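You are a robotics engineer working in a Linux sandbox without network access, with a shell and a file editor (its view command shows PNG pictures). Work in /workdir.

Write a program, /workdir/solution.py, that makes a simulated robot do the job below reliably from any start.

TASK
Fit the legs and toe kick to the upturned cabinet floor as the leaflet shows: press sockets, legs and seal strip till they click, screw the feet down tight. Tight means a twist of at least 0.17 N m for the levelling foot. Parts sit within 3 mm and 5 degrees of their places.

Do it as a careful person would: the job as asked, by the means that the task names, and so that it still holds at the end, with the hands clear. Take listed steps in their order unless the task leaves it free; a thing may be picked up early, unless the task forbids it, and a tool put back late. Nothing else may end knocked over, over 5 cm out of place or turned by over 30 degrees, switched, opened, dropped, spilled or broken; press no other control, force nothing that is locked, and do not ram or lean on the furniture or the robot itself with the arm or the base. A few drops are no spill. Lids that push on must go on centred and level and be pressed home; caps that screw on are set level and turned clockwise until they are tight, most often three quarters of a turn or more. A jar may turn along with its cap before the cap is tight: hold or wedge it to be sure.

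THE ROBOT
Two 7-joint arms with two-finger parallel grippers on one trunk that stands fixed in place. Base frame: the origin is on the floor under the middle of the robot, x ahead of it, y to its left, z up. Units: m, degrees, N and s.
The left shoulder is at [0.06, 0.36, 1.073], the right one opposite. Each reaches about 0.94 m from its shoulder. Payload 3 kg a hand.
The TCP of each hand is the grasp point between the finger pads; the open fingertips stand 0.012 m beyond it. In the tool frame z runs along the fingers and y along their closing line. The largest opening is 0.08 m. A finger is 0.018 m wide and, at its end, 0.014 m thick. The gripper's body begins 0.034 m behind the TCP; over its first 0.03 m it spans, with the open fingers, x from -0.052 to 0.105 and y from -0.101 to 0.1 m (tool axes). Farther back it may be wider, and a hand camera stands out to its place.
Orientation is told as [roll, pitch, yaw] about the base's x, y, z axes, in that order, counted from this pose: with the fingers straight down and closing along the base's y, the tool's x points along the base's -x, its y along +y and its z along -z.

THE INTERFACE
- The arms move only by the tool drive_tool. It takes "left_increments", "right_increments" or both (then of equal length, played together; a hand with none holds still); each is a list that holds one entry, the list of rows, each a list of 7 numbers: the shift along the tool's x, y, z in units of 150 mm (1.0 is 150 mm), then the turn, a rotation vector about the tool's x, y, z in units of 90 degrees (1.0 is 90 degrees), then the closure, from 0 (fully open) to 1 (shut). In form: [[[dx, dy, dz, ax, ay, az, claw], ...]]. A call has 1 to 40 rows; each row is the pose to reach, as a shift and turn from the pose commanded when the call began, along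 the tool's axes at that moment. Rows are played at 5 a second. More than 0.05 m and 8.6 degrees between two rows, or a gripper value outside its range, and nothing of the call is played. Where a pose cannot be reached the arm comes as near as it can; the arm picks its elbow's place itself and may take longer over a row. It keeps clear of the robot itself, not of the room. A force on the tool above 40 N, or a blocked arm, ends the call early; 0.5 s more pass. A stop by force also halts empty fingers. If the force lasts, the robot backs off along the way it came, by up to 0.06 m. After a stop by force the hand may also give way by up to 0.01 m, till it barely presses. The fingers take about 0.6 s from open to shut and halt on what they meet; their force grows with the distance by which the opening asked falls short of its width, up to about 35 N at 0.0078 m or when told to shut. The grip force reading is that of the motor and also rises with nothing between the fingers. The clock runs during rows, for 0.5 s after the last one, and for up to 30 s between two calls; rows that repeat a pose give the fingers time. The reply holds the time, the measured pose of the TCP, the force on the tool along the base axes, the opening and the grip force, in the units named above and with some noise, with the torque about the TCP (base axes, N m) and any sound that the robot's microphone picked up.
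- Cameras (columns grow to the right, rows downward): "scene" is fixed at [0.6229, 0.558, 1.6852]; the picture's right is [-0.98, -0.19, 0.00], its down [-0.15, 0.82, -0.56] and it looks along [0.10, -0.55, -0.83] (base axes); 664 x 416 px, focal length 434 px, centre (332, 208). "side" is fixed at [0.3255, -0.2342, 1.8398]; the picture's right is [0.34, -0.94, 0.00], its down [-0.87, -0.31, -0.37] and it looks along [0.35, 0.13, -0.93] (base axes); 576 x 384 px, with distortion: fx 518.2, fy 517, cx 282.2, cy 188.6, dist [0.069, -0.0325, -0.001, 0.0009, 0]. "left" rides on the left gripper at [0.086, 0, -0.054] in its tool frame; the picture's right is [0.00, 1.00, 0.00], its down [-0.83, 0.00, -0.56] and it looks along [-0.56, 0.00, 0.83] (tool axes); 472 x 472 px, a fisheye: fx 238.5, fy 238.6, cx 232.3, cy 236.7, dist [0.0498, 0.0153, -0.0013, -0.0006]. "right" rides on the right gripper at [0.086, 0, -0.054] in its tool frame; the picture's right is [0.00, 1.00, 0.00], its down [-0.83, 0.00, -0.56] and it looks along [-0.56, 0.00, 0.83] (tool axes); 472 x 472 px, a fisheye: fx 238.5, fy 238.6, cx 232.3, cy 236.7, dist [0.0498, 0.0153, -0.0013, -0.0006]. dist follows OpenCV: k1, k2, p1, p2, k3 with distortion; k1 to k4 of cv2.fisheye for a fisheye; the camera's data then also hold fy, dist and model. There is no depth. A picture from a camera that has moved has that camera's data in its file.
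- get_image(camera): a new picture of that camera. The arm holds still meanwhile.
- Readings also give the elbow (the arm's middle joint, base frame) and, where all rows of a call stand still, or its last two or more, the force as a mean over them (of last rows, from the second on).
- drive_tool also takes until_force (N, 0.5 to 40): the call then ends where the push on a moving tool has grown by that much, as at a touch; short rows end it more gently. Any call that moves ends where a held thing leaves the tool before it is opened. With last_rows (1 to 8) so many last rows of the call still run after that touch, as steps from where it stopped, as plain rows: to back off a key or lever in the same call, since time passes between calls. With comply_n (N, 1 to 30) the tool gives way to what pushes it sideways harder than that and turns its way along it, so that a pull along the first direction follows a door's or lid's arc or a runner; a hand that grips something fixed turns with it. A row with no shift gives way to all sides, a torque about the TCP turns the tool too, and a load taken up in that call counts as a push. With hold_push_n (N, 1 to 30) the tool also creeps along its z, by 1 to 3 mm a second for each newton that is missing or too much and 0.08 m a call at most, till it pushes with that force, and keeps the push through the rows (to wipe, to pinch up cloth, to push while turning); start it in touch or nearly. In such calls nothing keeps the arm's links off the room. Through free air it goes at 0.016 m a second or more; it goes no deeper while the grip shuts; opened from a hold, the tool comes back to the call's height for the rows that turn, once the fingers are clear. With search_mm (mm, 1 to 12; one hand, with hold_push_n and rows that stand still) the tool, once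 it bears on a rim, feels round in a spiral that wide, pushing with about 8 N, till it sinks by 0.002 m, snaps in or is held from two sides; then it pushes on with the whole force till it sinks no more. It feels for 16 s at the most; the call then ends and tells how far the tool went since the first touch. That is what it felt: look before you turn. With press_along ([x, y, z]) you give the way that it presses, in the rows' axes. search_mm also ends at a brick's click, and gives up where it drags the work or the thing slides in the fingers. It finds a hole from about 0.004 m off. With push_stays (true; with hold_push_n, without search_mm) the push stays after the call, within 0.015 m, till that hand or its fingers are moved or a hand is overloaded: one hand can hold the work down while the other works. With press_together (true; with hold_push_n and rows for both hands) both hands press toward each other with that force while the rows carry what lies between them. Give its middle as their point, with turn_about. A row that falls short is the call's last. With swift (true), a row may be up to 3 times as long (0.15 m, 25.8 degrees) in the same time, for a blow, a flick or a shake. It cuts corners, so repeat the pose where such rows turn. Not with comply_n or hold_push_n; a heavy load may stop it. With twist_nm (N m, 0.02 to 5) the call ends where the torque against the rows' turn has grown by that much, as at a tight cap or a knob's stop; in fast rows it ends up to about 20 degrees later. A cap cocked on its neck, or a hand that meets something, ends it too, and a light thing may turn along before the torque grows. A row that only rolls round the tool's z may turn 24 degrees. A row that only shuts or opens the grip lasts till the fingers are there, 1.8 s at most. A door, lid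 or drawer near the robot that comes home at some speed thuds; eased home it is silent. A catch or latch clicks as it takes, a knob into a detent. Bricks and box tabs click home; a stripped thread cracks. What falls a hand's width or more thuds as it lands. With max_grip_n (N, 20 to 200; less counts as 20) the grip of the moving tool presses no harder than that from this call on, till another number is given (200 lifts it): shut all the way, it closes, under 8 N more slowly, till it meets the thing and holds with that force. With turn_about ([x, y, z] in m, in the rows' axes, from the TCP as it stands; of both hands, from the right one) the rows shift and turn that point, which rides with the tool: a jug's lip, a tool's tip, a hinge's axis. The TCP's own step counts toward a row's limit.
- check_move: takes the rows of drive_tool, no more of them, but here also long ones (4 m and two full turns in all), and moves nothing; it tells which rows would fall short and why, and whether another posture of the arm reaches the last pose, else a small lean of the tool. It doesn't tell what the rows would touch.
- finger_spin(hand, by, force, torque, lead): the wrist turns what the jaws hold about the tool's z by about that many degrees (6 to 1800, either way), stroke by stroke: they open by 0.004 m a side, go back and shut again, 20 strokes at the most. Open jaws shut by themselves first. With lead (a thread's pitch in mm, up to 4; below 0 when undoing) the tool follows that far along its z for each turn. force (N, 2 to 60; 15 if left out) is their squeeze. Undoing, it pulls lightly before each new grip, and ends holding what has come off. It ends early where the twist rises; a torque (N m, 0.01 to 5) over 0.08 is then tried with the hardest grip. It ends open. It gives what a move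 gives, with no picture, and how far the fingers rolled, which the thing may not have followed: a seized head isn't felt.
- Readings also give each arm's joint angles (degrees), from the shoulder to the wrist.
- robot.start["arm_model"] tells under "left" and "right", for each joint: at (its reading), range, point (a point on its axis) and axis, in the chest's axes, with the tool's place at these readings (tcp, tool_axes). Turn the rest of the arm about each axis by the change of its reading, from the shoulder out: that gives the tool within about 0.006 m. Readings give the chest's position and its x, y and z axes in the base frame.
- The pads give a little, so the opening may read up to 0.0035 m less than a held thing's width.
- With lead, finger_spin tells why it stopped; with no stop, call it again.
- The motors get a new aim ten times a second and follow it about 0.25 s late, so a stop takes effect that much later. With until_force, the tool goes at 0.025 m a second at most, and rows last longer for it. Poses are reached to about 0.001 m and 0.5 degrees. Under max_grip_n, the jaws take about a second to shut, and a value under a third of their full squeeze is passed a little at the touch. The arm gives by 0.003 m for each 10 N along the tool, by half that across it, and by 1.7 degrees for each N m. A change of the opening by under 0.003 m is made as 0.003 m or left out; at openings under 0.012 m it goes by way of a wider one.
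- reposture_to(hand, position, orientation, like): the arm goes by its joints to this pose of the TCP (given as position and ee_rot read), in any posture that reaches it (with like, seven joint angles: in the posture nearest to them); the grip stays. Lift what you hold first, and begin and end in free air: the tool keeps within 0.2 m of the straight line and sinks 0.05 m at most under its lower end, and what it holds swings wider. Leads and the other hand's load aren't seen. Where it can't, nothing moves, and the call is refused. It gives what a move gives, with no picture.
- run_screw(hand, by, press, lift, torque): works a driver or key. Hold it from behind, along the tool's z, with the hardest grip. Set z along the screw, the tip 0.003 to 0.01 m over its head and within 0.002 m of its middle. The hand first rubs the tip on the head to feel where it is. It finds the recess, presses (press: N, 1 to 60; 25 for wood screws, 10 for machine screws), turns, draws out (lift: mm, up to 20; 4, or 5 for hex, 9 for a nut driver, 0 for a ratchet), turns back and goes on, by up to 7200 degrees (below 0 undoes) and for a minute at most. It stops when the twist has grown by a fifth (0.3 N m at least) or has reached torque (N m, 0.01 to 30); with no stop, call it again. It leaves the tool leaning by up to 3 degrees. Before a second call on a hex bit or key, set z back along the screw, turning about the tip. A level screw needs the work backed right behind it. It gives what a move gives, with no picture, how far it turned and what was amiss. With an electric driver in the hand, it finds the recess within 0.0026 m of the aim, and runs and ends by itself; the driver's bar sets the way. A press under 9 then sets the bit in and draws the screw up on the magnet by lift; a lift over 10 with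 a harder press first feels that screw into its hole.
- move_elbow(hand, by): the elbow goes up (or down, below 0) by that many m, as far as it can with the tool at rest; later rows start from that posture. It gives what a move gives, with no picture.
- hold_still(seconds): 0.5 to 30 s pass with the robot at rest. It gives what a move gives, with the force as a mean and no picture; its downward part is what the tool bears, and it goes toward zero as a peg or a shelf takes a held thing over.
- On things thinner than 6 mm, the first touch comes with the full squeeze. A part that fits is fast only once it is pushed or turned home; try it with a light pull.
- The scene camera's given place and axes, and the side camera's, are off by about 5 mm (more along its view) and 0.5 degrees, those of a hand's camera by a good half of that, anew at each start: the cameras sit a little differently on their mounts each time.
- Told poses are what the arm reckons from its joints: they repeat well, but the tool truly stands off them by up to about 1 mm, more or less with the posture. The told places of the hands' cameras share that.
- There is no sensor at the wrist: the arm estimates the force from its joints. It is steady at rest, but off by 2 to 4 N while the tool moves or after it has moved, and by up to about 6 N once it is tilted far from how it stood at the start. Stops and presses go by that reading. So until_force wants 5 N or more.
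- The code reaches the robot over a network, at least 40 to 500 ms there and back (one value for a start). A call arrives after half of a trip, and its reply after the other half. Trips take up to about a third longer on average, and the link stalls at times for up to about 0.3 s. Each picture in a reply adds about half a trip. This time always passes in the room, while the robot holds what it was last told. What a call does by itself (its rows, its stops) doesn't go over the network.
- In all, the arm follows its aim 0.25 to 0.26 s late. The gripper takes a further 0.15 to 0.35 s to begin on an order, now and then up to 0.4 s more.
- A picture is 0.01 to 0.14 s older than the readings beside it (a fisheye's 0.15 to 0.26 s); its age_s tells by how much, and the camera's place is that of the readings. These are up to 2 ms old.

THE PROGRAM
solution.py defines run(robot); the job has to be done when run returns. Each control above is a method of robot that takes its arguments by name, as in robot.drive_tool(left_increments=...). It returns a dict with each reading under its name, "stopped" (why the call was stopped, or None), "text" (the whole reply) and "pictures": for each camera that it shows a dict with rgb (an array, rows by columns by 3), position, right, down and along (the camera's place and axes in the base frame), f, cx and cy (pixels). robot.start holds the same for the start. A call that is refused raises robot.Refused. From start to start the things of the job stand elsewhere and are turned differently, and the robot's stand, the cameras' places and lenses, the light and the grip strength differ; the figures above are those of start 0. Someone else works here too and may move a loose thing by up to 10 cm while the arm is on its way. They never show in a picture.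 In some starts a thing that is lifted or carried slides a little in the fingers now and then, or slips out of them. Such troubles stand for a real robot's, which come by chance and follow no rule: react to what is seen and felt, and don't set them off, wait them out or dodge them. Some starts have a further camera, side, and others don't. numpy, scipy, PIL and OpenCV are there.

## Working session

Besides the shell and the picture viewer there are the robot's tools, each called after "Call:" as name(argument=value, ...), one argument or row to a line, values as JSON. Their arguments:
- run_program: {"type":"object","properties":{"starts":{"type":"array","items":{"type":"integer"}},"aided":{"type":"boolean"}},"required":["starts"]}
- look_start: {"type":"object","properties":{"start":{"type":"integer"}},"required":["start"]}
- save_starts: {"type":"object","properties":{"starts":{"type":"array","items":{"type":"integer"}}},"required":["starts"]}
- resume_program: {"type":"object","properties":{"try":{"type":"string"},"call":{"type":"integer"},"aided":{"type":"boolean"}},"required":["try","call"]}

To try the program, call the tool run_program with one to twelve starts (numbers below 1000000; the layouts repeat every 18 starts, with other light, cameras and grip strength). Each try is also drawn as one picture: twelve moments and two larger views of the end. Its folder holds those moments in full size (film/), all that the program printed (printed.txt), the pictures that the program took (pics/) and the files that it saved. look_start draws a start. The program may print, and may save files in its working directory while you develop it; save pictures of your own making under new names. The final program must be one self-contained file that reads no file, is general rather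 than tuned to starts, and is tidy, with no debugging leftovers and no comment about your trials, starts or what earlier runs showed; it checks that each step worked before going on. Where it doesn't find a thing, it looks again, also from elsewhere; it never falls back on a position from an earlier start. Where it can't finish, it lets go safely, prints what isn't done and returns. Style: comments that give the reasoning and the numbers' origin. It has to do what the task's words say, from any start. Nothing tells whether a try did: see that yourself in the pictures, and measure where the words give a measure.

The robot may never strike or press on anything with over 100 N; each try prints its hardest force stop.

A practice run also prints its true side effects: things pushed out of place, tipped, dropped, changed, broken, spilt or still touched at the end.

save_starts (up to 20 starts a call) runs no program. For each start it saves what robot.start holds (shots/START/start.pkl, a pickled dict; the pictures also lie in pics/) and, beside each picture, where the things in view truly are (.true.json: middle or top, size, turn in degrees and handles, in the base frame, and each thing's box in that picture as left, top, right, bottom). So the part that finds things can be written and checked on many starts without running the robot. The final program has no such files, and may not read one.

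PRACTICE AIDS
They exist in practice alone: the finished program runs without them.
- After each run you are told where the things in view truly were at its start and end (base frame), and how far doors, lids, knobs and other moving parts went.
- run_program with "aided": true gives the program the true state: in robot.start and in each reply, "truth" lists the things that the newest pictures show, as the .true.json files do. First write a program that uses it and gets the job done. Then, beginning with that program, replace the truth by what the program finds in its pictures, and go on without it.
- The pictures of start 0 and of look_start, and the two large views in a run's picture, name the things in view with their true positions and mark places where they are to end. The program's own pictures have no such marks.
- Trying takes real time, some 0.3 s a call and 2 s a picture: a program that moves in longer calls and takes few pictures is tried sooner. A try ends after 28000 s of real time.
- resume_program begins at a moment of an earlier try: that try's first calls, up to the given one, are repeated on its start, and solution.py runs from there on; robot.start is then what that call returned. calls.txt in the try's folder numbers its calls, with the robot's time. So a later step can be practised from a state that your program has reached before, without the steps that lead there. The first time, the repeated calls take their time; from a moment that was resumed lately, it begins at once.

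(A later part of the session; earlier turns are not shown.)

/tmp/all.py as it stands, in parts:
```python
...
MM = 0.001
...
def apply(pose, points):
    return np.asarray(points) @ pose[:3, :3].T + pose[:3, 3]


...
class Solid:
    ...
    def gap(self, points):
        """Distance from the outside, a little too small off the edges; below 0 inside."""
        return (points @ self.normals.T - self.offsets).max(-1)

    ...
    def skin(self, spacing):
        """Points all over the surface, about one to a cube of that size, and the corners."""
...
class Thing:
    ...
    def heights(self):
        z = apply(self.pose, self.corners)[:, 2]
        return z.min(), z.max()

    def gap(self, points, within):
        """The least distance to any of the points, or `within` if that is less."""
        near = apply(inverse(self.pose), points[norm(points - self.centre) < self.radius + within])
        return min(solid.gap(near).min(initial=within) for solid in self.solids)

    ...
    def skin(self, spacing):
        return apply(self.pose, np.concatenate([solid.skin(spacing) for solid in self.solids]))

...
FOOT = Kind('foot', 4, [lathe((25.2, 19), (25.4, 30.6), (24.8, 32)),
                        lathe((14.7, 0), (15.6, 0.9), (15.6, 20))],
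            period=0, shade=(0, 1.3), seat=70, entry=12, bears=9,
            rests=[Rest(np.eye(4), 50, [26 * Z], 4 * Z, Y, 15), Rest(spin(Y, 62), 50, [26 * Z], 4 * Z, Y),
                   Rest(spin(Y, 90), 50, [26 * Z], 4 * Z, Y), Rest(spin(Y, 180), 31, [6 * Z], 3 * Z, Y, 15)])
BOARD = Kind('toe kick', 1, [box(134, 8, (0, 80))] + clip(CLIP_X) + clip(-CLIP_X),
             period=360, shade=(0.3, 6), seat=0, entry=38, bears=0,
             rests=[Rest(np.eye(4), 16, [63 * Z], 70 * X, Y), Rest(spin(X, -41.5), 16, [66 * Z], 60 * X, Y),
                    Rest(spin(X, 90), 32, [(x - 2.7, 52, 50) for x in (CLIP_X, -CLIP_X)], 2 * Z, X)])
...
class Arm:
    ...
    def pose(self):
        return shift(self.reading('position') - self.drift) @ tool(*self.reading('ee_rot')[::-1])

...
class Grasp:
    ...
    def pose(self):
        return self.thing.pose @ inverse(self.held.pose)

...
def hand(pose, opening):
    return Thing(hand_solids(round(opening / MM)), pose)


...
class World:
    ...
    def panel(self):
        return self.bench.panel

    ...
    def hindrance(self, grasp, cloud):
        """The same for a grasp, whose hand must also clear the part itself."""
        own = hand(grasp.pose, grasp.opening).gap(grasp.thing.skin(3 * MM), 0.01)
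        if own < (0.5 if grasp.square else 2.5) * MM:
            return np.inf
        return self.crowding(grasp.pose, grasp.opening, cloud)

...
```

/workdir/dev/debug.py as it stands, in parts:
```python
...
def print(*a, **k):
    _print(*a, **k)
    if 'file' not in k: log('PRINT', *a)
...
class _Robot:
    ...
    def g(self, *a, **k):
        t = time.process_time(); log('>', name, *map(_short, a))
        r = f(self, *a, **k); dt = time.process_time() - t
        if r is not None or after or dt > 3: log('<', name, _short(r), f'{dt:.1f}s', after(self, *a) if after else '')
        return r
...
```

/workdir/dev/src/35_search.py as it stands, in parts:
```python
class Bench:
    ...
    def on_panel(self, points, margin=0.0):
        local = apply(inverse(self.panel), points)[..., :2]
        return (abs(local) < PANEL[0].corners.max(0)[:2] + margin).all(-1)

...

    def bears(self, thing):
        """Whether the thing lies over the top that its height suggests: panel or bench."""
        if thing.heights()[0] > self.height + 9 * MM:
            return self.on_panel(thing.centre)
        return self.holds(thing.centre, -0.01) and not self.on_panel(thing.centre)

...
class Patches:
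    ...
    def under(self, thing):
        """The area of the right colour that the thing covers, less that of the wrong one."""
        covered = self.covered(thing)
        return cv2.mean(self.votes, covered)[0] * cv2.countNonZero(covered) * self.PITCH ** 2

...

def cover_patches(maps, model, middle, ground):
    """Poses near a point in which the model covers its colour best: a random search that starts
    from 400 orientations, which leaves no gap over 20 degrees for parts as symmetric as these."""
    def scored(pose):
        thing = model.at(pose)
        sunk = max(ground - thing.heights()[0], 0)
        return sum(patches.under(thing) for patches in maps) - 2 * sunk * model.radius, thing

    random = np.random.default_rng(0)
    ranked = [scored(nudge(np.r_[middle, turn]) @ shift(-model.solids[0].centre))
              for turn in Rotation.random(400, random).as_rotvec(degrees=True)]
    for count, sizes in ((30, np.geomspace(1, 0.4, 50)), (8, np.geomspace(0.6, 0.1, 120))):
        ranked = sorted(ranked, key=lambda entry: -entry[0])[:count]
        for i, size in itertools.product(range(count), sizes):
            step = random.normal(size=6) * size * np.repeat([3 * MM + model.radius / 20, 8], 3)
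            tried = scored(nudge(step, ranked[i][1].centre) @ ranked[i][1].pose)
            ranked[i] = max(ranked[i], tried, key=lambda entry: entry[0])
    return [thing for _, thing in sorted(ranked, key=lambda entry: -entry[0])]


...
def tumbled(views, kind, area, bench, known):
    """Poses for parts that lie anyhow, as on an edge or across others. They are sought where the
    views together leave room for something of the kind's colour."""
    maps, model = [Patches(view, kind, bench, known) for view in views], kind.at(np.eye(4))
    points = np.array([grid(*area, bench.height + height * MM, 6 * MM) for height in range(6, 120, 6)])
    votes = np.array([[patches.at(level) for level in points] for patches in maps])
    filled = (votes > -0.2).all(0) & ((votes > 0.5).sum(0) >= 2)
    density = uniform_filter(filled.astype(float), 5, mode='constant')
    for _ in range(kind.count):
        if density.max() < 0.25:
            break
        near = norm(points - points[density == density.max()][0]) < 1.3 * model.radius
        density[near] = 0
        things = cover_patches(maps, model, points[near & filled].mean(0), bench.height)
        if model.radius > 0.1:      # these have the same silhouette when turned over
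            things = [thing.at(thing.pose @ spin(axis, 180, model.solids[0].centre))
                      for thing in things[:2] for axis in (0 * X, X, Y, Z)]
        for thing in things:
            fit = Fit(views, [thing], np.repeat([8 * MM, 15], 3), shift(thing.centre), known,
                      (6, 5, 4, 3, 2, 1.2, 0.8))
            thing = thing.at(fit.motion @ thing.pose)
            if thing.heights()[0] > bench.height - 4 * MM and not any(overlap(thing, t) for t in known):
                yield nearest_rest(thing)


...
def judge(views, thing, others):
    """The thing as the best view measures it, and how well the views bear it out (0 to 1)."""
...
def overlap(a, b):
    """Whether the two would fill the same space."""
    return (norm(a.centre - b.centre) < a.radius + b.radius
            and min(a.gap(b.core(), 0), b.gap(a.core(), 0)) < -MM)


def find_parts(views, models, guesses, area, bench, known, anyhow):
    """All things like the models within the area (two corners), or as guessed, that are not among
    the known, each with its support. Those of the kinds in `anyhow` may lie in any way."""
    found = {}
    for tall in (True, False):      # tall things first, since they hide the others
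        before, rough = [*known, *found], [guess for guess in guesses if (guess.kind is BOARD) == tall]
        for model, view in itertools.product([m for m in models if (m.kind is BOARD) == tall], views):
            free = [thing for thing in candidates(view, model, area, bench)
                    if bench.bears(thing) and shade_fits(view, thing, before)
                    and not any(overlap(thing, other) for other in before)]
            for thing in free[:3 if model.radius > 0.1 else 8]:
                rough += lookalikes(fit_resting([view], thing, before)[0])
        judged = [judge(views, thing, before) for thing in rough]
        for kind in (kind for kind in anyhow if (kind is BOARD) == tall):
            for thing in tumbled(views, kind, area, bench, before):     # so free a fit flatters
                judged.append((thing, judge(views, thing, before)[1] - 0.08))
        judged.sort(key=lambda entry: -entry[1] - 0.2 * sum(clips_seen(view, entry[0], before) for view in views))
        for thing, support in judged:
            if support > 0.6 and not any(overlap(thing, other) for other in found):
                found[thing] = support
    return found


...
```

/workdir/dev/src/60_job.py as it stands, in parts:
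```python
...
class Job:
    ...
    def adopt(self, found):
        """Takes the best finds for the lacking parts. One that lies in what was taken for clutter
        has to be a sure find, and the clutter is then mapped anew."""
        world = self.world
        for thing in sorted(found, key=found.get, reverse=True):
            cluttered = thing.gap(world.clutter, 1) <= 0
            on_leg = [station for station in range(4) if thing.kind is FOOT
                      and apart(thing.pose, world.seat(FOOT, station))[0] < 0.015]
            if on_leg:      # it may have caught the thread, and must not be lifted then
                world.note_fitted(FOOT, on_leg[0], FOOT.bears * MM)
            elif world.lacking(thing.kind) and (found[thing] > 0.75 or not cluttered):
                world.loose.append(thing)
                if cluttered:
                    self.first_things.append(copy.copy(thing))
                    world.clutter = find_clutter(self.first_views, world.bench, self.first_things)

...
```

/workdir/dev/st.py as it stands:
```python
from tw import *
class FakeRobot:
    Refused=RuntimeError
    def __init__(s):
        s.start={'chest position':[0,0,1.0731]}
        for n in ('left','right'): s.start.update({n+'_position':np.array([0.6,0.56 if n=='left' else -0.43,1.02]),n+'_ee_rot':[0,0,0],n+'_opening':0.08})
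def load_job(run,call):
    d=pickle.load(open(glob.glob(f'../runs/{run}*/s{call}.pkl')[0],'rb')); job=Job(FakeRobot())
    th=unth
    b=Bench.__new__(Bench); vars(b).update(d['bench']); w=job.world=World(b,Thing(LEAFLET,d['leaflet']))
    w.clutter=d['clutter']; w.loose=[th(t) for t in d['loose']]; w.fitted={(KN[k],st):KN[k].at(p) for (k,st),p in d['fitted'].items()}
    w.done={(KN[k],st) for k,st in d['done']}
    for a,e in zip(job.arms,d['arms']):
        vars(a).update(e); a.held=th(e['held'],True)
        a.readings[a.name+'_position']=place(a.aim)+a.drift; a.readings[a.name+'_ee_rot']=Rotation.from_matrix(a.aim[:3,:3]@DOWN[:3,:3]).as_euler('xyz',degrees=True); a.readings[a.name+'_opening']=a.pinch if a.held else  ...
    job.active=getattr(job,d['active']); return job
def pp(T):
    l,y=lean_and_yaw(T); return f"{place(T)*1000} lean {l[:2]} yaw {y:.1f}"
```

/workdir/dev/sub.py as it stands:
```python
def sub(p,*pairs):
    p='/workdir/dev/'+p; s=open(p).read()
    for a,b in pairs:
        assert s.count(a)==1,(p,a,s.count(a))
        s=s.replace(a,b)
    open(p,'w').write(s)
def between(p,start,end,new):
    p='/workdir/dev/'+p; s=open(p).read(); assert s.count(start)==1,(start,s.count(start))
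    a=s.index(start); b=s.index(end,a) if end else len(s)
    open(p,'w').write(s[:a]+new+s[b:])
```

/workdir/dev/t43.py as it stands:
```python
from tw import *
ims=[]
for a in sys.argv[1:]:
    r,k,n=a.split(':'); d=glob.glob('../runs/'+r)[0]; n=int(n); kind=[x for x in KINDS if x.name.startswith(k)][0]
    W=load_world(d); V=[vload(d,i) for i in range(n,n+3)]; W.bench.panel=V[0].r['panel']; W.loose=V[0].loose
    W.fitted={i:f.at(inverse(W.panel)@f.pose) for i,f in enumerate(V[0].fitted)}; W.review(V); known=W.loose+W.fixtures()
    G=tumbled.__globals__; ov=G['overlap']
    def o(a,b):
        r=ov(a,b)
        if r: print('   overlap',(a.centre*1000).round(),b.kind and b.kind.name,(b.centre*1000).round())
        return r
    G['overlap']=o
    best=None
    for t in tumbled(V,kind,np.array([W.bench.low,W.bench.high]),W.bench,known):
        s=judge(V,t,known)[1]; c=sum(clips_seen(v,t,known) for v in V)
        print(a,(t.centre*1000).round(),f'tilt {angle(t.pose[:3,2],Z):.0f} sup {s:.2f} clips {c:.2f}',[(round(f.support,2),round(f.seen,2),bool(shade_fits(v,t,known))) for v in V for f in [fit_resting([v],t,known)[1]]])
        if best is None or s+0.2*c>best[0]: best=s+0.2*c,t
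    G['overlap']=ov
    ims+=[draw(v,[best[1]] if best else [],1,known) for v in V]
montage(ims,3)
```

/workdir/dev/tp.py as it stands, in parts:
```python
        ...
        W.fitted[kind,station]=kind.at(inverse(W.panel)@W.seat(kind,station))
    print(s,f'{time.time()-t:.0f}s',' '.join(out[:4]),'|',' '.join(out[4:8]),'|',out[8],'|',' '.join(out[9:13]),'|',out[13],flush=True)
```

View /workdir/v/a.png

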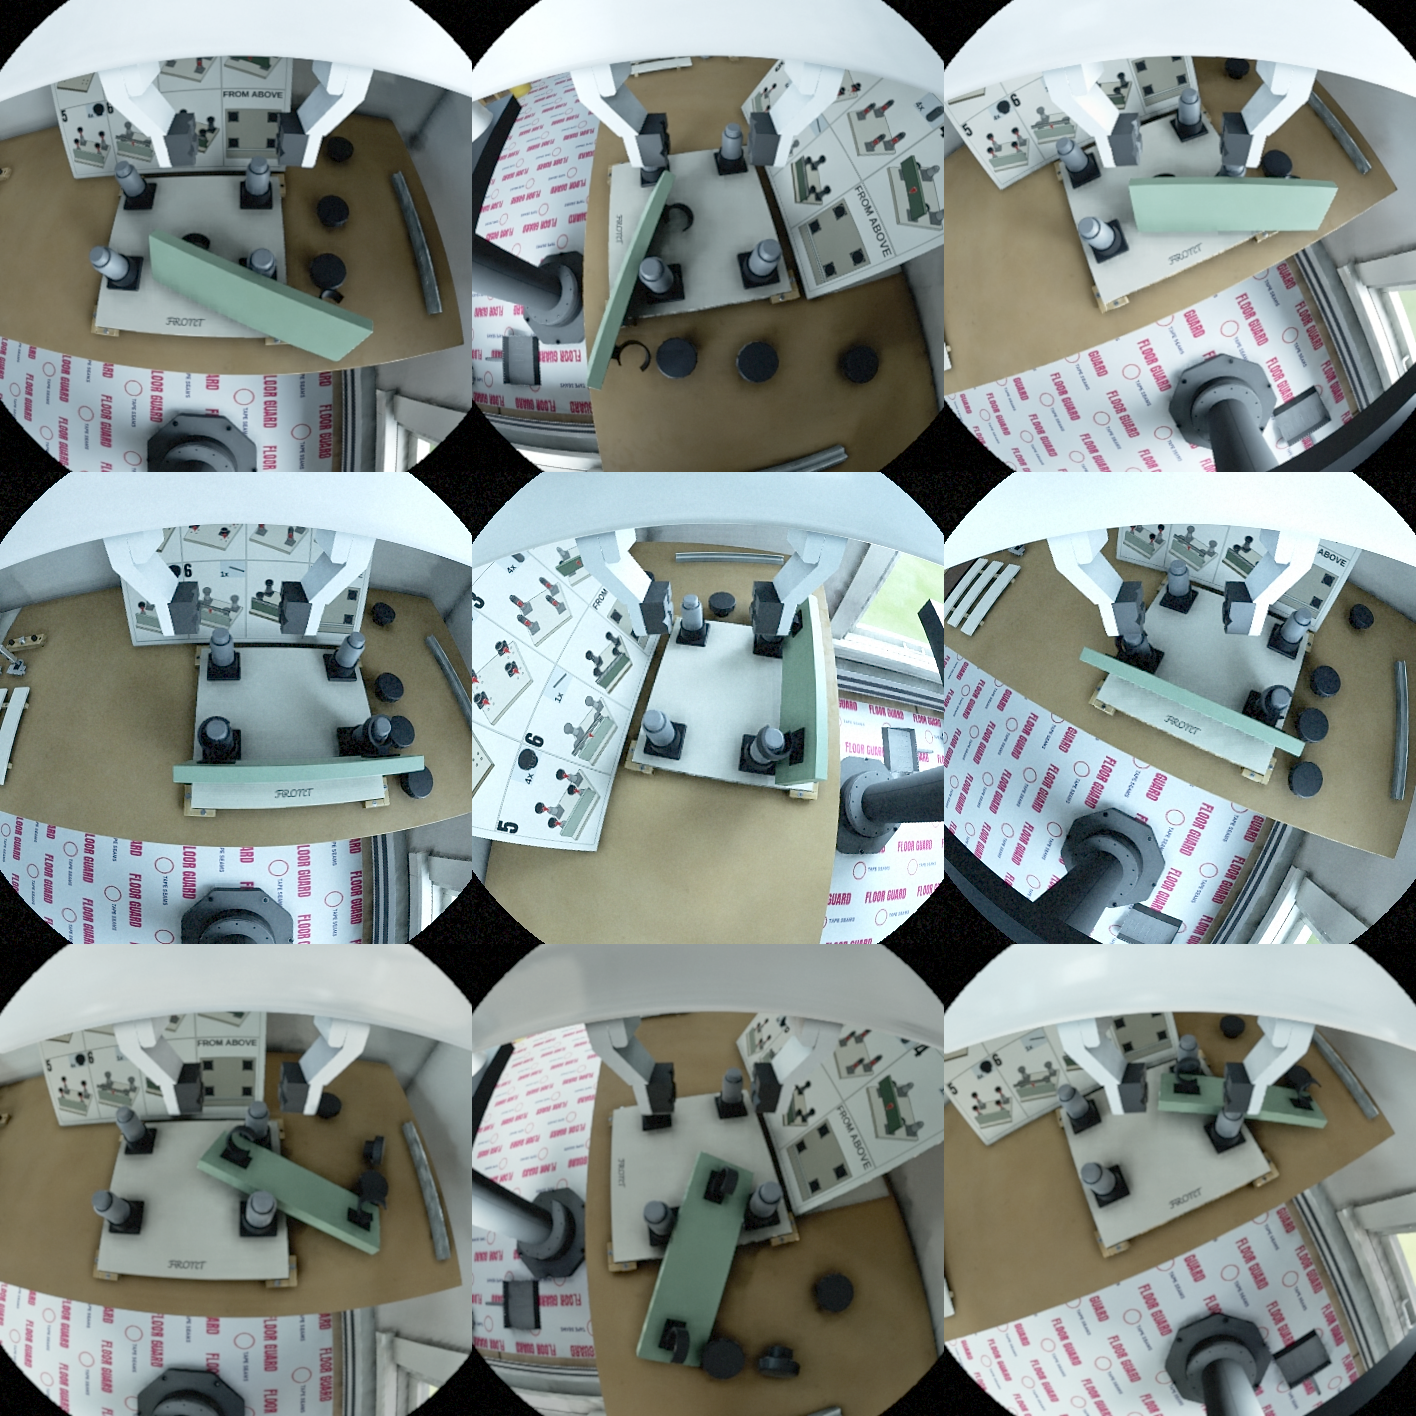

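```bash
cd /workdir/dev; python3 - <<'EOF'
from sub import *
p='src/35_search.py'
sub(p,('''    def bears(self, thing):''','''    def sunk(self, thing):
        """How deep the thing's corners would be in the bench or the panel."""
        corners = apply(thing.pose, thing.solids[0].corners)
        return max((self.height + 18 * MM * self.on_panel(corners, -5 * MM) - corners[:, 2]).max(), 0)

    def bears(self, thing):'''),
('def cover_patches(maps, model, middle, ground):','def cover_patches(maps, model, middle, bench):'),
('''        sunk = max(ground - thing.heights()[0], 0)
        return sum(patches.under(thing) for patches in maps) - 2 * sunk * model.radius, thing''',
'''        return sum(patches.under(thing) for patches in maps) - 2 * bench.sunk(thing) * model.radius, thing'''),
('points[near & filled].mean(0), bench.height)','points[near & filled].mean(0), bench)'),
('''            if thing.heights()[0] > bench.height - 4 * MM and not any(overlap(thing, t) for t in known):
''','''            # It may lie where another part was, having knocked that away.
            if bench.sunk(thing) < 4 * MM and not any(overlap(thing, t) for t in known if t.kind in (kind, None)):
'''))
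sub('src/60_job.py',('''                world.loose.append(thing)
                if cluttered:''','''                world.loose = [other for other in world.loose if not overlap(thing, other)] + [thing]
                if cluttered:'''))
EOF
python3 t43.py 029_start27:toe:65 029_start29:toe:68 029_start29:toe:71 | cut -c1-170
```

```text
029_start27:toe:65 [ 583. -161.  788.] tilt 152 sup 0.55 clips -2.76 [(np.float32(0.56), 1.0, True), (np.float32(0.46), 0.97, True), (np.float32(0.6), 1.0, True)]
029_start27:toe:65 [ 622. -178.  765.] tilt 28 sup 0.72 clips 1.31 [(np.float32(0.71), 1.0, True), (np.float32(0.75), 0.97, True), (np.float32(0.7), 0.99, True)]
029_start27:toe:65 [ 583. -160.  788.] tilt 28 sup 0.58 clips -2.73 [(np.float32(0.58), 1.0, True), (np.float32(0.47), 0.97, True), (np.float32(0.69), 1.0, True)]
029_start27:toe:65 [ 623. -178.  765.] tilt 152 sup 0.69 clips 0.23 [(np.float32(0.72), 1.0, True), (np.float32(0.56), 0.91, True), (np.float32(0.76), 1.0, True)]
029_start27:toe:65 [ 583. -161.  788.] tilt 152 sup 0.55 clips -2.76 [(np.float32(0.56), 1.0, True), (np.float32(0.46), 0.97, True), (np.float32(0.6), 1.0, True)]
029_start27:toe:65 [ 622. -178.  765.] tilt 28 sup 0.72 clips 1.31 [(np.float32(0.71), 1.0, True), (np.float32(0.75), 0.97, True), (np.float32(0.7), 0.99, True)]
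029_start27:toe:65 [ 583. -160.  788.] tilt 28 sup 0.58 clips -2.73 [(np.float32(0.58), 1.0, True), (np.float32(0.47), 0.97, True), (np.float32(0.68), 1.0, True)]
029_start27:toe:65 [ 623. -178.  765.] tilt 152 sup 0.69 clips 0.23 [(np.float32(0.72), 1.0, True), (np.float32(0.55), 0.91, True), (np.float32(0.76), 1.0, True)]
   overlap [633. -85. 779.] None [688. -85. 729.]
   overlap [586. -85. 767.] None [688. -85. 729.]
   overlap [631. -86. 776.] None [688. -85. 729.]
   overlap [586. -85. 767.] None [688. -85. 729.]
   overlap [632. -86. 777.] None [688. -85. 729.]
   overlap [630. -83. 775.] None [688. -85. 729.]
   overlap [583. -86. 767.] None [688. -85. 729.]
029_start29:toe:71 [629. -85. 799.] tilt 16 sup 0.65 clips 1.78 [(np.float32(0.61), 0.92, True), (np.float32(0.87), 0.64, True), (np.float32(0.62), 0.82, True)]
029_start29:toe:71 [581. -85. 786.] tilt 164 sup 0.47 clips -1.86 [(np.float32(0.37), 0.97, True), (np.float32(0.73), 0.71, True), (np.float32(0.5), 1.0, True)]
029_start29:toe:71 [628. -85. 799.] tilt 164 sup 0.61 clips 0.40 [(np.float32(0.53), 0.8, True), (np.float32(0.79), 0.61, True), (np.float32(0.65), 0.73, True)]
029_start29:toe:71 [581. -85. 786.] tilt 16 sup 0.46 clips -2.17 [(np.float32(0.33), 0.97, True), (np.float32(0.65), 0.75, True), (np.float32(0.52), 1.0, True)]
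029_start29:toe:71 [628. -85. 799.] tilt 164 sup 0.61 clips 0.40 [(np.float32(0.51), 0.8, True), (np.float32(0.79), 0.62, True), (np.float32(0.65), 0.73, True)]
029_start29:toe:71 [581. -85. 786.] tilt 16 sup 0.46 clips -2.17 [(np.float32(0.34), 0.98, True), (np.float32(0.65), 0.75, True), (np.float32(0.52), 1.0, True)]
029_start29:toe:71 [629. -85. 800.] tilt 16 sup 0.65 clips 1.78 [(np.float32(0.61), 0.93, True), (np.float32(0.87), 0.64, True), (np.float32(0.62), 0.82, True)]
029_start29:toe:71 [581. -85. 786.] tilt 164 sup 0.46 clips -1.86 [(np.float32(0.36), 0.97, True), (np.float32(0.73), 0.71, True), (np.float32(0.49), 1.0, True)]
```

```bash
cd /workdir/dev; python3 - <<'EOF'
from sub import *
p='src/35_search.py'
sub(p,('''            for thing in tumbled(views, kind, area, bench, before):     # so free a fit flatters
                judged.append((thing, judge(views, thing, before)[1] - 0.08))
''','''            # So free a fit flatters, and any dark patch might pass; but nothing else is green.
            judged += [(thing, judge(views, thing, before)[1] - (0 if tall else 0.08))
                       for thing in tumbled(views, kind, area, bench, before)]
'''))
EOF
(OMP_NUM_THREADS=1 python3 t42.py rest 2 > /tmp/rest.txt 2>&1 &) ; for s in 21 24 19; do echo == $s; ./B 029_start$s | grep -n "no foot" | head -3;  done; ls ../runs/029_start21/s*.pkl | sort -V | tail -22 | head -4
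```

```text
== 21
134:[ 661 1418.2] PRINT Trouble: no foot is in sight and in reach.
136:[ 663 1432.5] PRINT Trouble: no foot is in sight and in reach.
138:[ 665 1449.0] PRINT Trouble: no foot is in sight and in reach.
== 24
185:[ 982 2064.2] PRINT Trouble: no foot is in sight and in reach.
187:[ 984 2097.0] PRINT Trouble: no foot is in sight and in reach.
189:[ 984 2097.0] PRINT Trouble: no foot is in sight and in reach.
== 19
180:[1020 2329.3] PRINT Trouble: no foot is in sight and in reach.
187:[1081 2505.9] PRINT Trouble: no foot is in sight and in reach.
194:[1141 2677.1] PRINT Trouble: no foot is in sight and in reach.
../runs/029_start21/s316.pkl
../runs/029_start21/s325.pkl
../runs/029_start21/s334.pkl
../runs/029_start21/s339.pkl
```

```bash
cd /workdir/dev; ./B 029_start21 380 620 | grep -v "found *$" | head -40; ./B 029_start19 640 800 | grep -v "found *$" | head -30
```

```text
[ 387 805.3] look 62 right HELD r toe kick err(tool) [-1. 0.7 0.2] tilt 0 vs 0 yaw -0
[ 387 805.3] hold 62 toe kick moved [-0.7 0.6 0.3] 0.5 sup 0.81
[ 391 814.5] look 63 right HELD r toe kick err(tool) [-0.4 -0.8 -0.8] tilt 0 vs 0 yaw -0
[ 391 814.5] hold 63 toe kick moved [-0. 0.1 0.2] 1.0 sup 0.77
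[ 392 822.8] < set_on [605.13 -86.78 804.38] lean [-1.01 -0.91] yaw 90.2 2.1s z 805.0
[ 394 826.9] < choose_grasp Grasp(right foot@[ 766.7 -292.7 735.7] [ 766.69 -292.67 749.45] lean [0. 0.] yaw 45.0 cost 18) 1.5s 
[ 402 841.1] look 65 right HELD r foot err(tool) [-2. 0.7 -0.3] tilt 0 vs 0 yaw 13
[ 402 841.1] hold 65 foot moved [ 0.1 0.1 -0.1] 0.2 sup 0.95
[ 403 844.0] DROP foot [ 767. -278. 861.] tilt 0
[ 406 848.8] PRINT Trouble: the foot slipped out of the right hand.
[ 417 864.5] found foot2@[ 792.5 -274.6 745.1] 0.81
[ 417 864.5] < choose_grasp Grasp(right foot@[ 676.4 -290.3 735.7] [ 676.43 -290.35 749.45] lean [0. 0.] yaw 75.0 cost 19) 1.1s 
[ 425 891.1] look 70 right HELD r foot err(tool) [-1.1 0.6 0.4] tilt 0 vs 0 yaw -2
[ 425 891.1] hold 70 foot moved [ 0.8 0.2 -0. ] 0.2 sup 0.98
[ 431 901.9] look 71 right HELD r foot err(tool) [-0.8 -0.8 -1. ] tilt 1 vs 0 yaw -2
[ 431 901.9] hold 71 foot moved [ 0.3 0. -0.5] 0.2 sup 0.92
[ 432 905.6] < set_on [770.95 7.93 836.81] lean [ 0.22 -0.32] yaw -149.8 0.6s z 847.9
[ 436 916.2] stroke 135 proud 9.5 twist 0.01
[ 436 916.2] > screw_down 0
[ 445 939.9] stroke 225 proud 7.8 twist 0.03
[ 458 969.8] stroke 225 proud 6.1 twist 0.00
[ 470 999.0] stroke 225 proud 4.3 twist -0.07
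[ 482 1028.3] stroke 225 proud 2.5 twist 0.06
[ 492 1048.2] stroke 225 proud 2.2 twist 0.01
[ 497 1059.7] stroke 225 proud 2.3 twist 0.85
[ 498 1061.6] < choose_grasp Grasp(right foot@[ 579.9 -276. 735.7] [ 579.92 -276.04 749.45] lean [0. 0.] yaw 105.0 cost 9) 0.4s 
[ 505 1074.5] DROP foot [ 579. -275. 747.] tilt 0
[ 510 1080.9] look 73 right HELD r foot err(tool) [-2.1 -0.7 12. ] tilt 0 vs 0 yaw -33
[ 510 1080.9] hold 73 foot moved [1.9 0. 9.5] 0.0 sup 0.63
[ 513 1087.0] look 74 right HELD r foot err(tool) [-3.5 -0.9 1.3] tilt 0 vs 0 yaw -33
[ 513 1087.0] hold 74 foot moved [-0. 0.3 0.4] 0.3 sup 0.86
[ 514 1090.8] < set_on [ 770.61 -181.52 847.3 ] lean [0.15 0.22] yaw 165.3 0.8s z 858.8
[ 519 1104.5] stroke 255 proud 9.6 twist -0.13
[ 519 1104.5] > screw_down 1
[ 534 1140.0] stroke 255 proud 8.3 twist 0.00
[ 549 1173.1] stroke 255 proud 6.5 twist 0.02
[ 563 1205.6] stroke 255 proud 5.1 twist 0.03
[ 576 1231.1] stroke 255 proud 4.8 twist 0.52
[ 577 1232.7] < choose_grasp Grasp(right foot@[ 894.2 -351.3 735.7] [ 893.26 -351.26 749.32] lean [ 0. -15.] yaw 0.0 cost 60) 1.0s 
[ 586 1248.3] look 76 right HELD r foot err(tool) [-1.1 1.3 0.3] tilt 0 vs 0 yaw -8
[ 643 1530.9] look 119 right HELD r foot err(tool) [-1. 0.5 0.7] tilt 0 vs 0 yaw 16
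[ 643 1530.9] hold 119 foot moved [ 0.4 0.3 -0.4] 0.1 sup 0.96
[ 648 1538.6] DROP foot [760. -24. 861.] tilt 0
[ 651 1543.0] PRINT Trouble: the foot slipped out of the right hand.
[ 672 1573.4] found foot3@[748.3 -70.3 754.3] 0.91
[ 672 1573.4] < choose_grasp Grasp(right foot3@[748.3 -70.3 754.3] [749.28 -71.94 767.55] lean [25.98 15. ] yaw -60.0 cost 97) 9.1s 
[ 684 1623.1] look 124 right HELD r foot err(tool) [0.5 0. 4. ] tilt 180 vs 180 yaw -42
[ 684 1623.1] hold 124 foot moved [2.3 0.3 1.2] 0.5 sup 0.79
[ 684 1623.1] > hand_over right [ 687.39 -159.73 919.27] lean [74.74 0. ] yaw 90.0 Grasp(left foot@[ 687.1 -145.9 918.3] [ 687.13 -132.65 921.92] lean [-74.74 0. ] yaw 0.
[ 695 1644.8] look 125 left HELD r foot err(tool) [-1.8 0.3 2.5] tilt 75 vs 75 yaw 30
[ 695 1644.8] hold 125 foot moved [-2.2 1.1 1.9] 0.8 sup 0.90
[ 704 1658.9] look 126 left HELD l foot err(tool) [-0.5 0.7 -1.5] tilt 75 vs 74 yaw 30
[ 704 1658.9] hold 126 foot moved [-0.8 0.3 -0.4] 0.6 sup 0.87
[ 707 1663.5] look 127 left HELD l foot err(tool) [-0.9 0.3 0.2] tilt 1 vs 0 yaw 42
[ 707 1663.5] hold 127 foot moved [ 0.1 -0. 0.1] 0.6 sup 0.84
[ 708 1667.1] < set_on [772.86 8.56 838.01] lean [-0.3 1.09] yaw 30.0 0.6s z 847.0
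[ 713 1679.4] stroke 240 proud 7.1 twist 0.07
[ 713 1679.4] > screw_down 0
[ 726 1709.4] stroke 240 proud 5.1 twist 0.01
[ 741 1739.1] stroke 240 proud 2.9 twist 0.00
[ 756 1769.7] stroke 240 proud 0.8 twist 0.05
[ 769 1792.5] stroke 240 proud -0.1 twist 0.56
[ 770 1794.0] < choose_grasp Grasp(right foot@[ 571.4 -280.8 736.3] [ 571.4 -280.75 750.05] lean [0. 0.] yaw 60.0 cost 9) 1.0s 
[ 781 1811.5] look 129 right HELD r foot err(tool) [-0.4 -0.4 0.1] tilt 0 vs 0 yaw -18
[ 781 1811.5] hold 129 foot moved [ 0.7 0.3 -0.8] 0.1 sup 0.95
[ 786 1818.8] look 130 right HELD r foot err(tool) [-0.8 0.3 0.1] tilt 0 vs 0 yaw -18
[ 786 1818.8] hold 130 foot moved [-0.1 0.1 0.2] 0.1 sup 0.89
[ 787 1822.0] < set_on [ 772.57 -179.9 837.32] lean [-0.16 -0.11] yaw 164.8 0.8s z 847.0
[ 792 1834.3] stroke 255 proud 7.5 twist 0.02
[ 792 1834.3] > screw_down 1
```

```bash
cd /workdir/dev; cat > t44.py <<'EOF'
from st import *
import time
for a in sys.argv[1:]:
    r,c=a.split(':'); job=load_job(r,int(c)); W=job.world
    print(a,[(k.name,s) for k,s in W.done if k in (FOOT,BOARD)])
    for th in W.loose:
        if th.kind is not FOOT: continue
        print(' ',th.kind.name,th.kind.rests.index(th.rest),(th.centre*1000).round(),'axis',th.pose[:3,2].round(2))
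        cloud=W.cloud(without=th)
        for ways in (square_grasps,awkward_grasps):
            for arm in job.arms:
                t=time.time(); G=list(ways(arm,th)); H=[W.hindrance(g,cloud) for g in G[:600]]
                own=sum(hand(g.pose,g.opening).gap(th.skin(3*MM),0.01)<(0.5 if g.square else 2.5)*MM for g in G[:600])
                ok=[(g.cost+h,g) for g,h in zip(G,H) if h<np.inf]
                print('    ',ways.__name__,arm.name,len(G),'own',own,'ok',len(ok),ok and pp(min(ok,key=lambda e:e[0])[1].pose),f'{time.time()-t:.0f}s')
EOF
ls ../runs/029_start21/s66*.pkl ../runs/029_start24/s98*.pkl ../runs/029_start19/s10*.pkl; python3 t44.py 029_start21:661 029_start24:984 029_start19:1020 2>&1 | tail -40
```

```text
../runs/029_start19/s1022.pkl
../runs/029_start19/s1083.pkl
../runs/029_start21/s661.pkl
../runs/029_start21/s663.pkl
../runs/029_start21/s665.pkl
../runs/029_start24/s984.pkl
029_start21:661 [('foot', 2), ('toe kick', None), ('foot', 1), ('foot', 0)]
  foot 2 [ 793. -275.  745.] axis [1.   0.04 0.  ]
     square_grasps left 0 own 0 ok 0 [] 0s
     square_grasps right 22 own 0 ok 0 [] 0s
     awkward_grasps left 0 own 0 ok 0 [] 2s
     awkward_grasps right 3000 own 13 ok 0 [] 6s
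029_start24:984 [('toe kick', None), ('foot', 1), ('foot', 0)]
  foot 2 [705. -64. 764.] axis [ 0.77 -0.64  0.  ]
     square_grasps left 18 own 0 ok 0 [] 0s
     square_grasps right 34 own 0 ok 0 [] 0s
     awkward_grasps left 2995 own 15 ok 0 [] 7s
     awkward_grasps right 3000 own 12 ok 0 [] 7s
  foot 0 [822. -57. 736.] axis [0. 0. 1.]
     square_grasps left 24 own 0 ok 0 [] 0s
     square_grasps right 95 own 0 ok 0 [] 1s
     awkward_grasps left 2560 own 72 ok 0 [] 6s
     awkward_grasps right 2508 own 93 ok 0 [] 7s
Traceback (most recent call last):
  File "/workdir/dev/t44.py", line 4, in <module>
    r,c=a.split(':'); job=load_job(r,int(c)); W=job.world
                          ~~~~~~~~^^^^^^^^^^
  File "/workdir/dev/st.py", line 8, in load_job
    d=pickle.load(open(glob.glob(f'../runs/{run}*/s{call}.pkl')[0],'rb')); job=Job(FakeRobot())
                       ~~~~~~~~~~~~~~~~~~~~~~~~~~~~~~~~~~~~~~~~^^^
IndexError: list index out of range
```

```bash
cd /workdir/dev; python3 t44.py 029_start19:1022 2>&1 | tail; ./B 029_start19 880 1400 | grep -v "found *$\|stroke\|hold\|look" | cut -c1-150 | head -30; cat /tmp/rest.txt | wc -l
```

```text
029_start19:1022 [('foot', 0), ('foot', 2), ('toe kick', None), ('foot', 1)]
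[ 889 2021.7] < set_on [644.56 9.13 836.44] lean [ 0.42 -0.2 ] yaw -0.5 0.7s z 847.8
[ 894 2034.8] > screw_down 2
[ 957 2165.8] < screw_down None 3.9s 
[1010 2304.8] found foot1@[ 878. -284.5 741.2] 0.63
[1020 2329.3] found foot@[ 868.3 -290.4 736.3] 0.68
[1020 2329.3] PRINT Trouble: no foot is in sight and in reach.
[1031 2354.6] found foot@[ 870.7 -288.3 736.3] 0.62
[1049 2414.8] found foot2@[ 864.8 -295.5 745.7] 0.66
[1081 2505.9] PRINT Trouble: no foot is in sight and in reach.
[1131 2652.2] found foot@[ 867.9 -289.5 736.3] 0.71
[1141 2677.1] found foot1@[ 874. -287.6 741.2] 0.70
[1141 2677.1] PRINT Trouble: no foot is in sight and in reach.
[1152 2702.2] found foot1@[ 871.4 -284.1 741.2] 0.61
[1170 2761.0] found foot@[ 869.5 -288.9 736.3] 0.67
[1202 2847.8] PRINT Trouble: no foot is in sight and in reach.
[1253 2980.1] found foot1@[ 870.3 -283.1 741.2] 0.70
[1263 3002.7] found foot@[ 868.6 -290.7 736.3] 0.71
[1263 3002.7] PRINT Trouble: no foot is in sight and in reach.
[1274 3025.2] found foot1@[ 875.8 -285. 741.2] 0.72
[1293 3082.8] found foot@[ 869.3 -289.6 736.3] 0.64
[1325 3172.1] PRINT Trouble: no foot is in sight and in reach.
[1376 3314.3] found foot@[ 867.8 -290.4 736.3] 0.66
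[1386 3339.2] found foot1@[ 873.8 -285.9 741.2] 0.67
[1386 3339.2] PRINT Trouble: no foot is in sight and in reach.
[1397 3363.3] found foot@[ 869.3 -289.2 736.3] 0.76
[1397 3363.3] < choose_grasp Grasp(right foot@[ 869.3 -289.2 736.3] [ 868.88 -289.69 749.99] lean [ 7.07 -7.07] yaw 45.0 cost 51) 0.8s 
4
```

```bash
cd /workdir/dev; cat /tmp/rest.txt | cut -c1-150; grep -n "rest" src/*.py | grep -v "nearest\|^src/20" | cut -c1-150
```

```text
miss /026_start0 v28 P true leg [917 250 736] t90 11s:
miss /026_start0 v31 P true leg [917 250 736] t90 12s:
miss /026_start1 v19 S true foot [ 869 -288  736] t0 26s:
miss /026_start1 v22 P true foot [ 869 -288  736] t0 21s:
HIT /026_start1 v47 S true socket [600 308 740] t0 47s: [ok socket 0.90]
miss /027_start0 v29 P true leg [917 250 736] t90 11s:
miss /027_start0 v32 P true leg [917 250 736] t90 11s:
HIT /027_start0 v39 S true socket [971 362 740] t0 23s: [ok socket 0.91]
HIT /027_start2 v63 S true strip [ 714 -489  730] t0 16s: [ok seal strip 0.97]
HIT /027_start3 v68 S true strip [ 761 -484  730] t0 19s: [ok seal strip 0.95]
HIT /027_start5 v32 P true socket [ 693 -231  749] t0 21s: [ok socket 1.00]
HIT /027_start5 v35 P true socket [ 693 -231  749] t0 20s: [ok socket 0.99]
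miss /027_start6 v24 P true leg [666 158 736] t90 12s:
HIT /027_start6 v27 P true leg [666 158 736] t90 13s: [ok leg 0.97]
HIT /027_start6 v73 S true strip [ 664 -472  730] t0 15s: [ok seal strip 0.96]
HIT /027_start6 v77 S true strip [ 664 -472  730] t0 15s: [ok seal strip 0.97]
src/10_geometry.py:160:    def __init__(self, solids, pose, kind=None, rest=None):
src/10_geometry.py:161:        self.solids, self.pose, self.kind, self.rest = solids, pose, kind, rest
src/30_vision.py:218:def fit_resting(views, thing, others, doubt=10 * MM):
src/30_vision.py:219:    """Measures a thing that rests on something level: it can only slide and turn."""
src/35_search.py:160:    """The same part, turned within its symmetry so that it lies most like one of its rests."""
src/35_search.py:161:    ways = [(thing.pose @ spin(Z, turn), rest) for rest in thing.kind.rests
src/35_search.py:217:            fitted, fit = fit_resting([view], thing, others)
src/35_search.py:247:                rough += lookalikes(fit_resting([view], thing, before)[0])
src/40_arm.py:92:        if stretch > FULL_STRETCH or pose[1, 3] * self.side < -0.32:     # the other arm rests there
src/40_arm.py:193:        excess = self.opening / MM - held.rest.width
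src/50_world.py:31:    return part.rest.width * MM + PLAY
src/50_world.py:44:    handle = kind.rests[0].handles[0] if handle is None else handle
src/50_world.py:50:    return np.array([(thing.pose @ spin(Z, turn))[:3, :3] @ thing.rest.across * side
src/50_world.py:56:    lines = closing_lines(thing, thing.rest.step)
src/50_world.py:78:    """The ways to take a resting part without disturbing it."""
src/50_world.py:80:    ways = itertools.product(thing.rest.handles, squarely(thing), rolls, range(-40, 41, 5))
src/50_world.py:93:    rest, random, count = thing.rest, np.random.default_rng(0), 600000
src/50_world.py:96:    points = apply(thing.pose, (random.choice(rest.handles, count) + along * rest.run) * MM)
src/50_world.py:98:    short = random.uniform(0, 0.21 * rest.width * (rest.step == 15), (count, 1))
src/50_world.py:101:    offsets = random.uniform(-1, 1, (count, 3)) * [7, (OPEN / MM - rest.width) / 2 - 3, 7]
src/50_world.py:201:        if tilt > (STEEPEST_PUSH if kind is not FOOT else 37) or held.rest.width != kind.width:
src/50_world.py:226:        upright, yaws = kind.rests[0], bearing(held.pose[1, :3]) + np.arange(0, 360, 90)
src/50_world.py:273:        for rest in kind.rests:     # the part's symmetry leaves a choice of poses for the hand
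src/50_world.py:275:                       key=lambda hold: (rest.turn @ hold)[2, 2])
src/50_world.py:276:            ways.append((max(angle((rest.turn @ hold)[:3, 2], -Z), 45), rest, hold))
src/50_world.py:278:        for (rest, hold), spot in itertools.product(ways, self.spots(kind, near)[:80:2]):
src/50_world.py:279:            parts = [kind.resting(rest, spot, yaw) for yaw in range(0, 360, 15)]
src/60_job.py:124:        models = [kind.resting(rest, ground * Z) for kind in kinds for ground in grounds
src/60_job.py:125:                  for rest in ([kind.rests[kind.delivered]] if as_delivered else kind.rests)]
src/60_job.py:180:        if angle(held.pose[:3, 2], -Z) < 40 and held.rest.width == held.kind.width:
src/60_job.py:249:            rest = arm.held.rest
src/60_job.py:250:            run = np.linspace(-1, 1, 41)[:, None, None] * rest.run
src/60_job.py:251:            points = apply(arm.held.pose, (rest.handles + run).reshape(-1, 3) * MM)
src/60_job.py:253:            if arm.opening / MM < rest.width + 2:
src/60_job.py:254:                lines = closing_lines(arm.held, 1 if rest.step == 15 else rest.step)
src/60_job.py:456:            if angle(arm.held.pose[:3, 2], -Z) > 40 or arm.held.rest.width != kind.width:
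```

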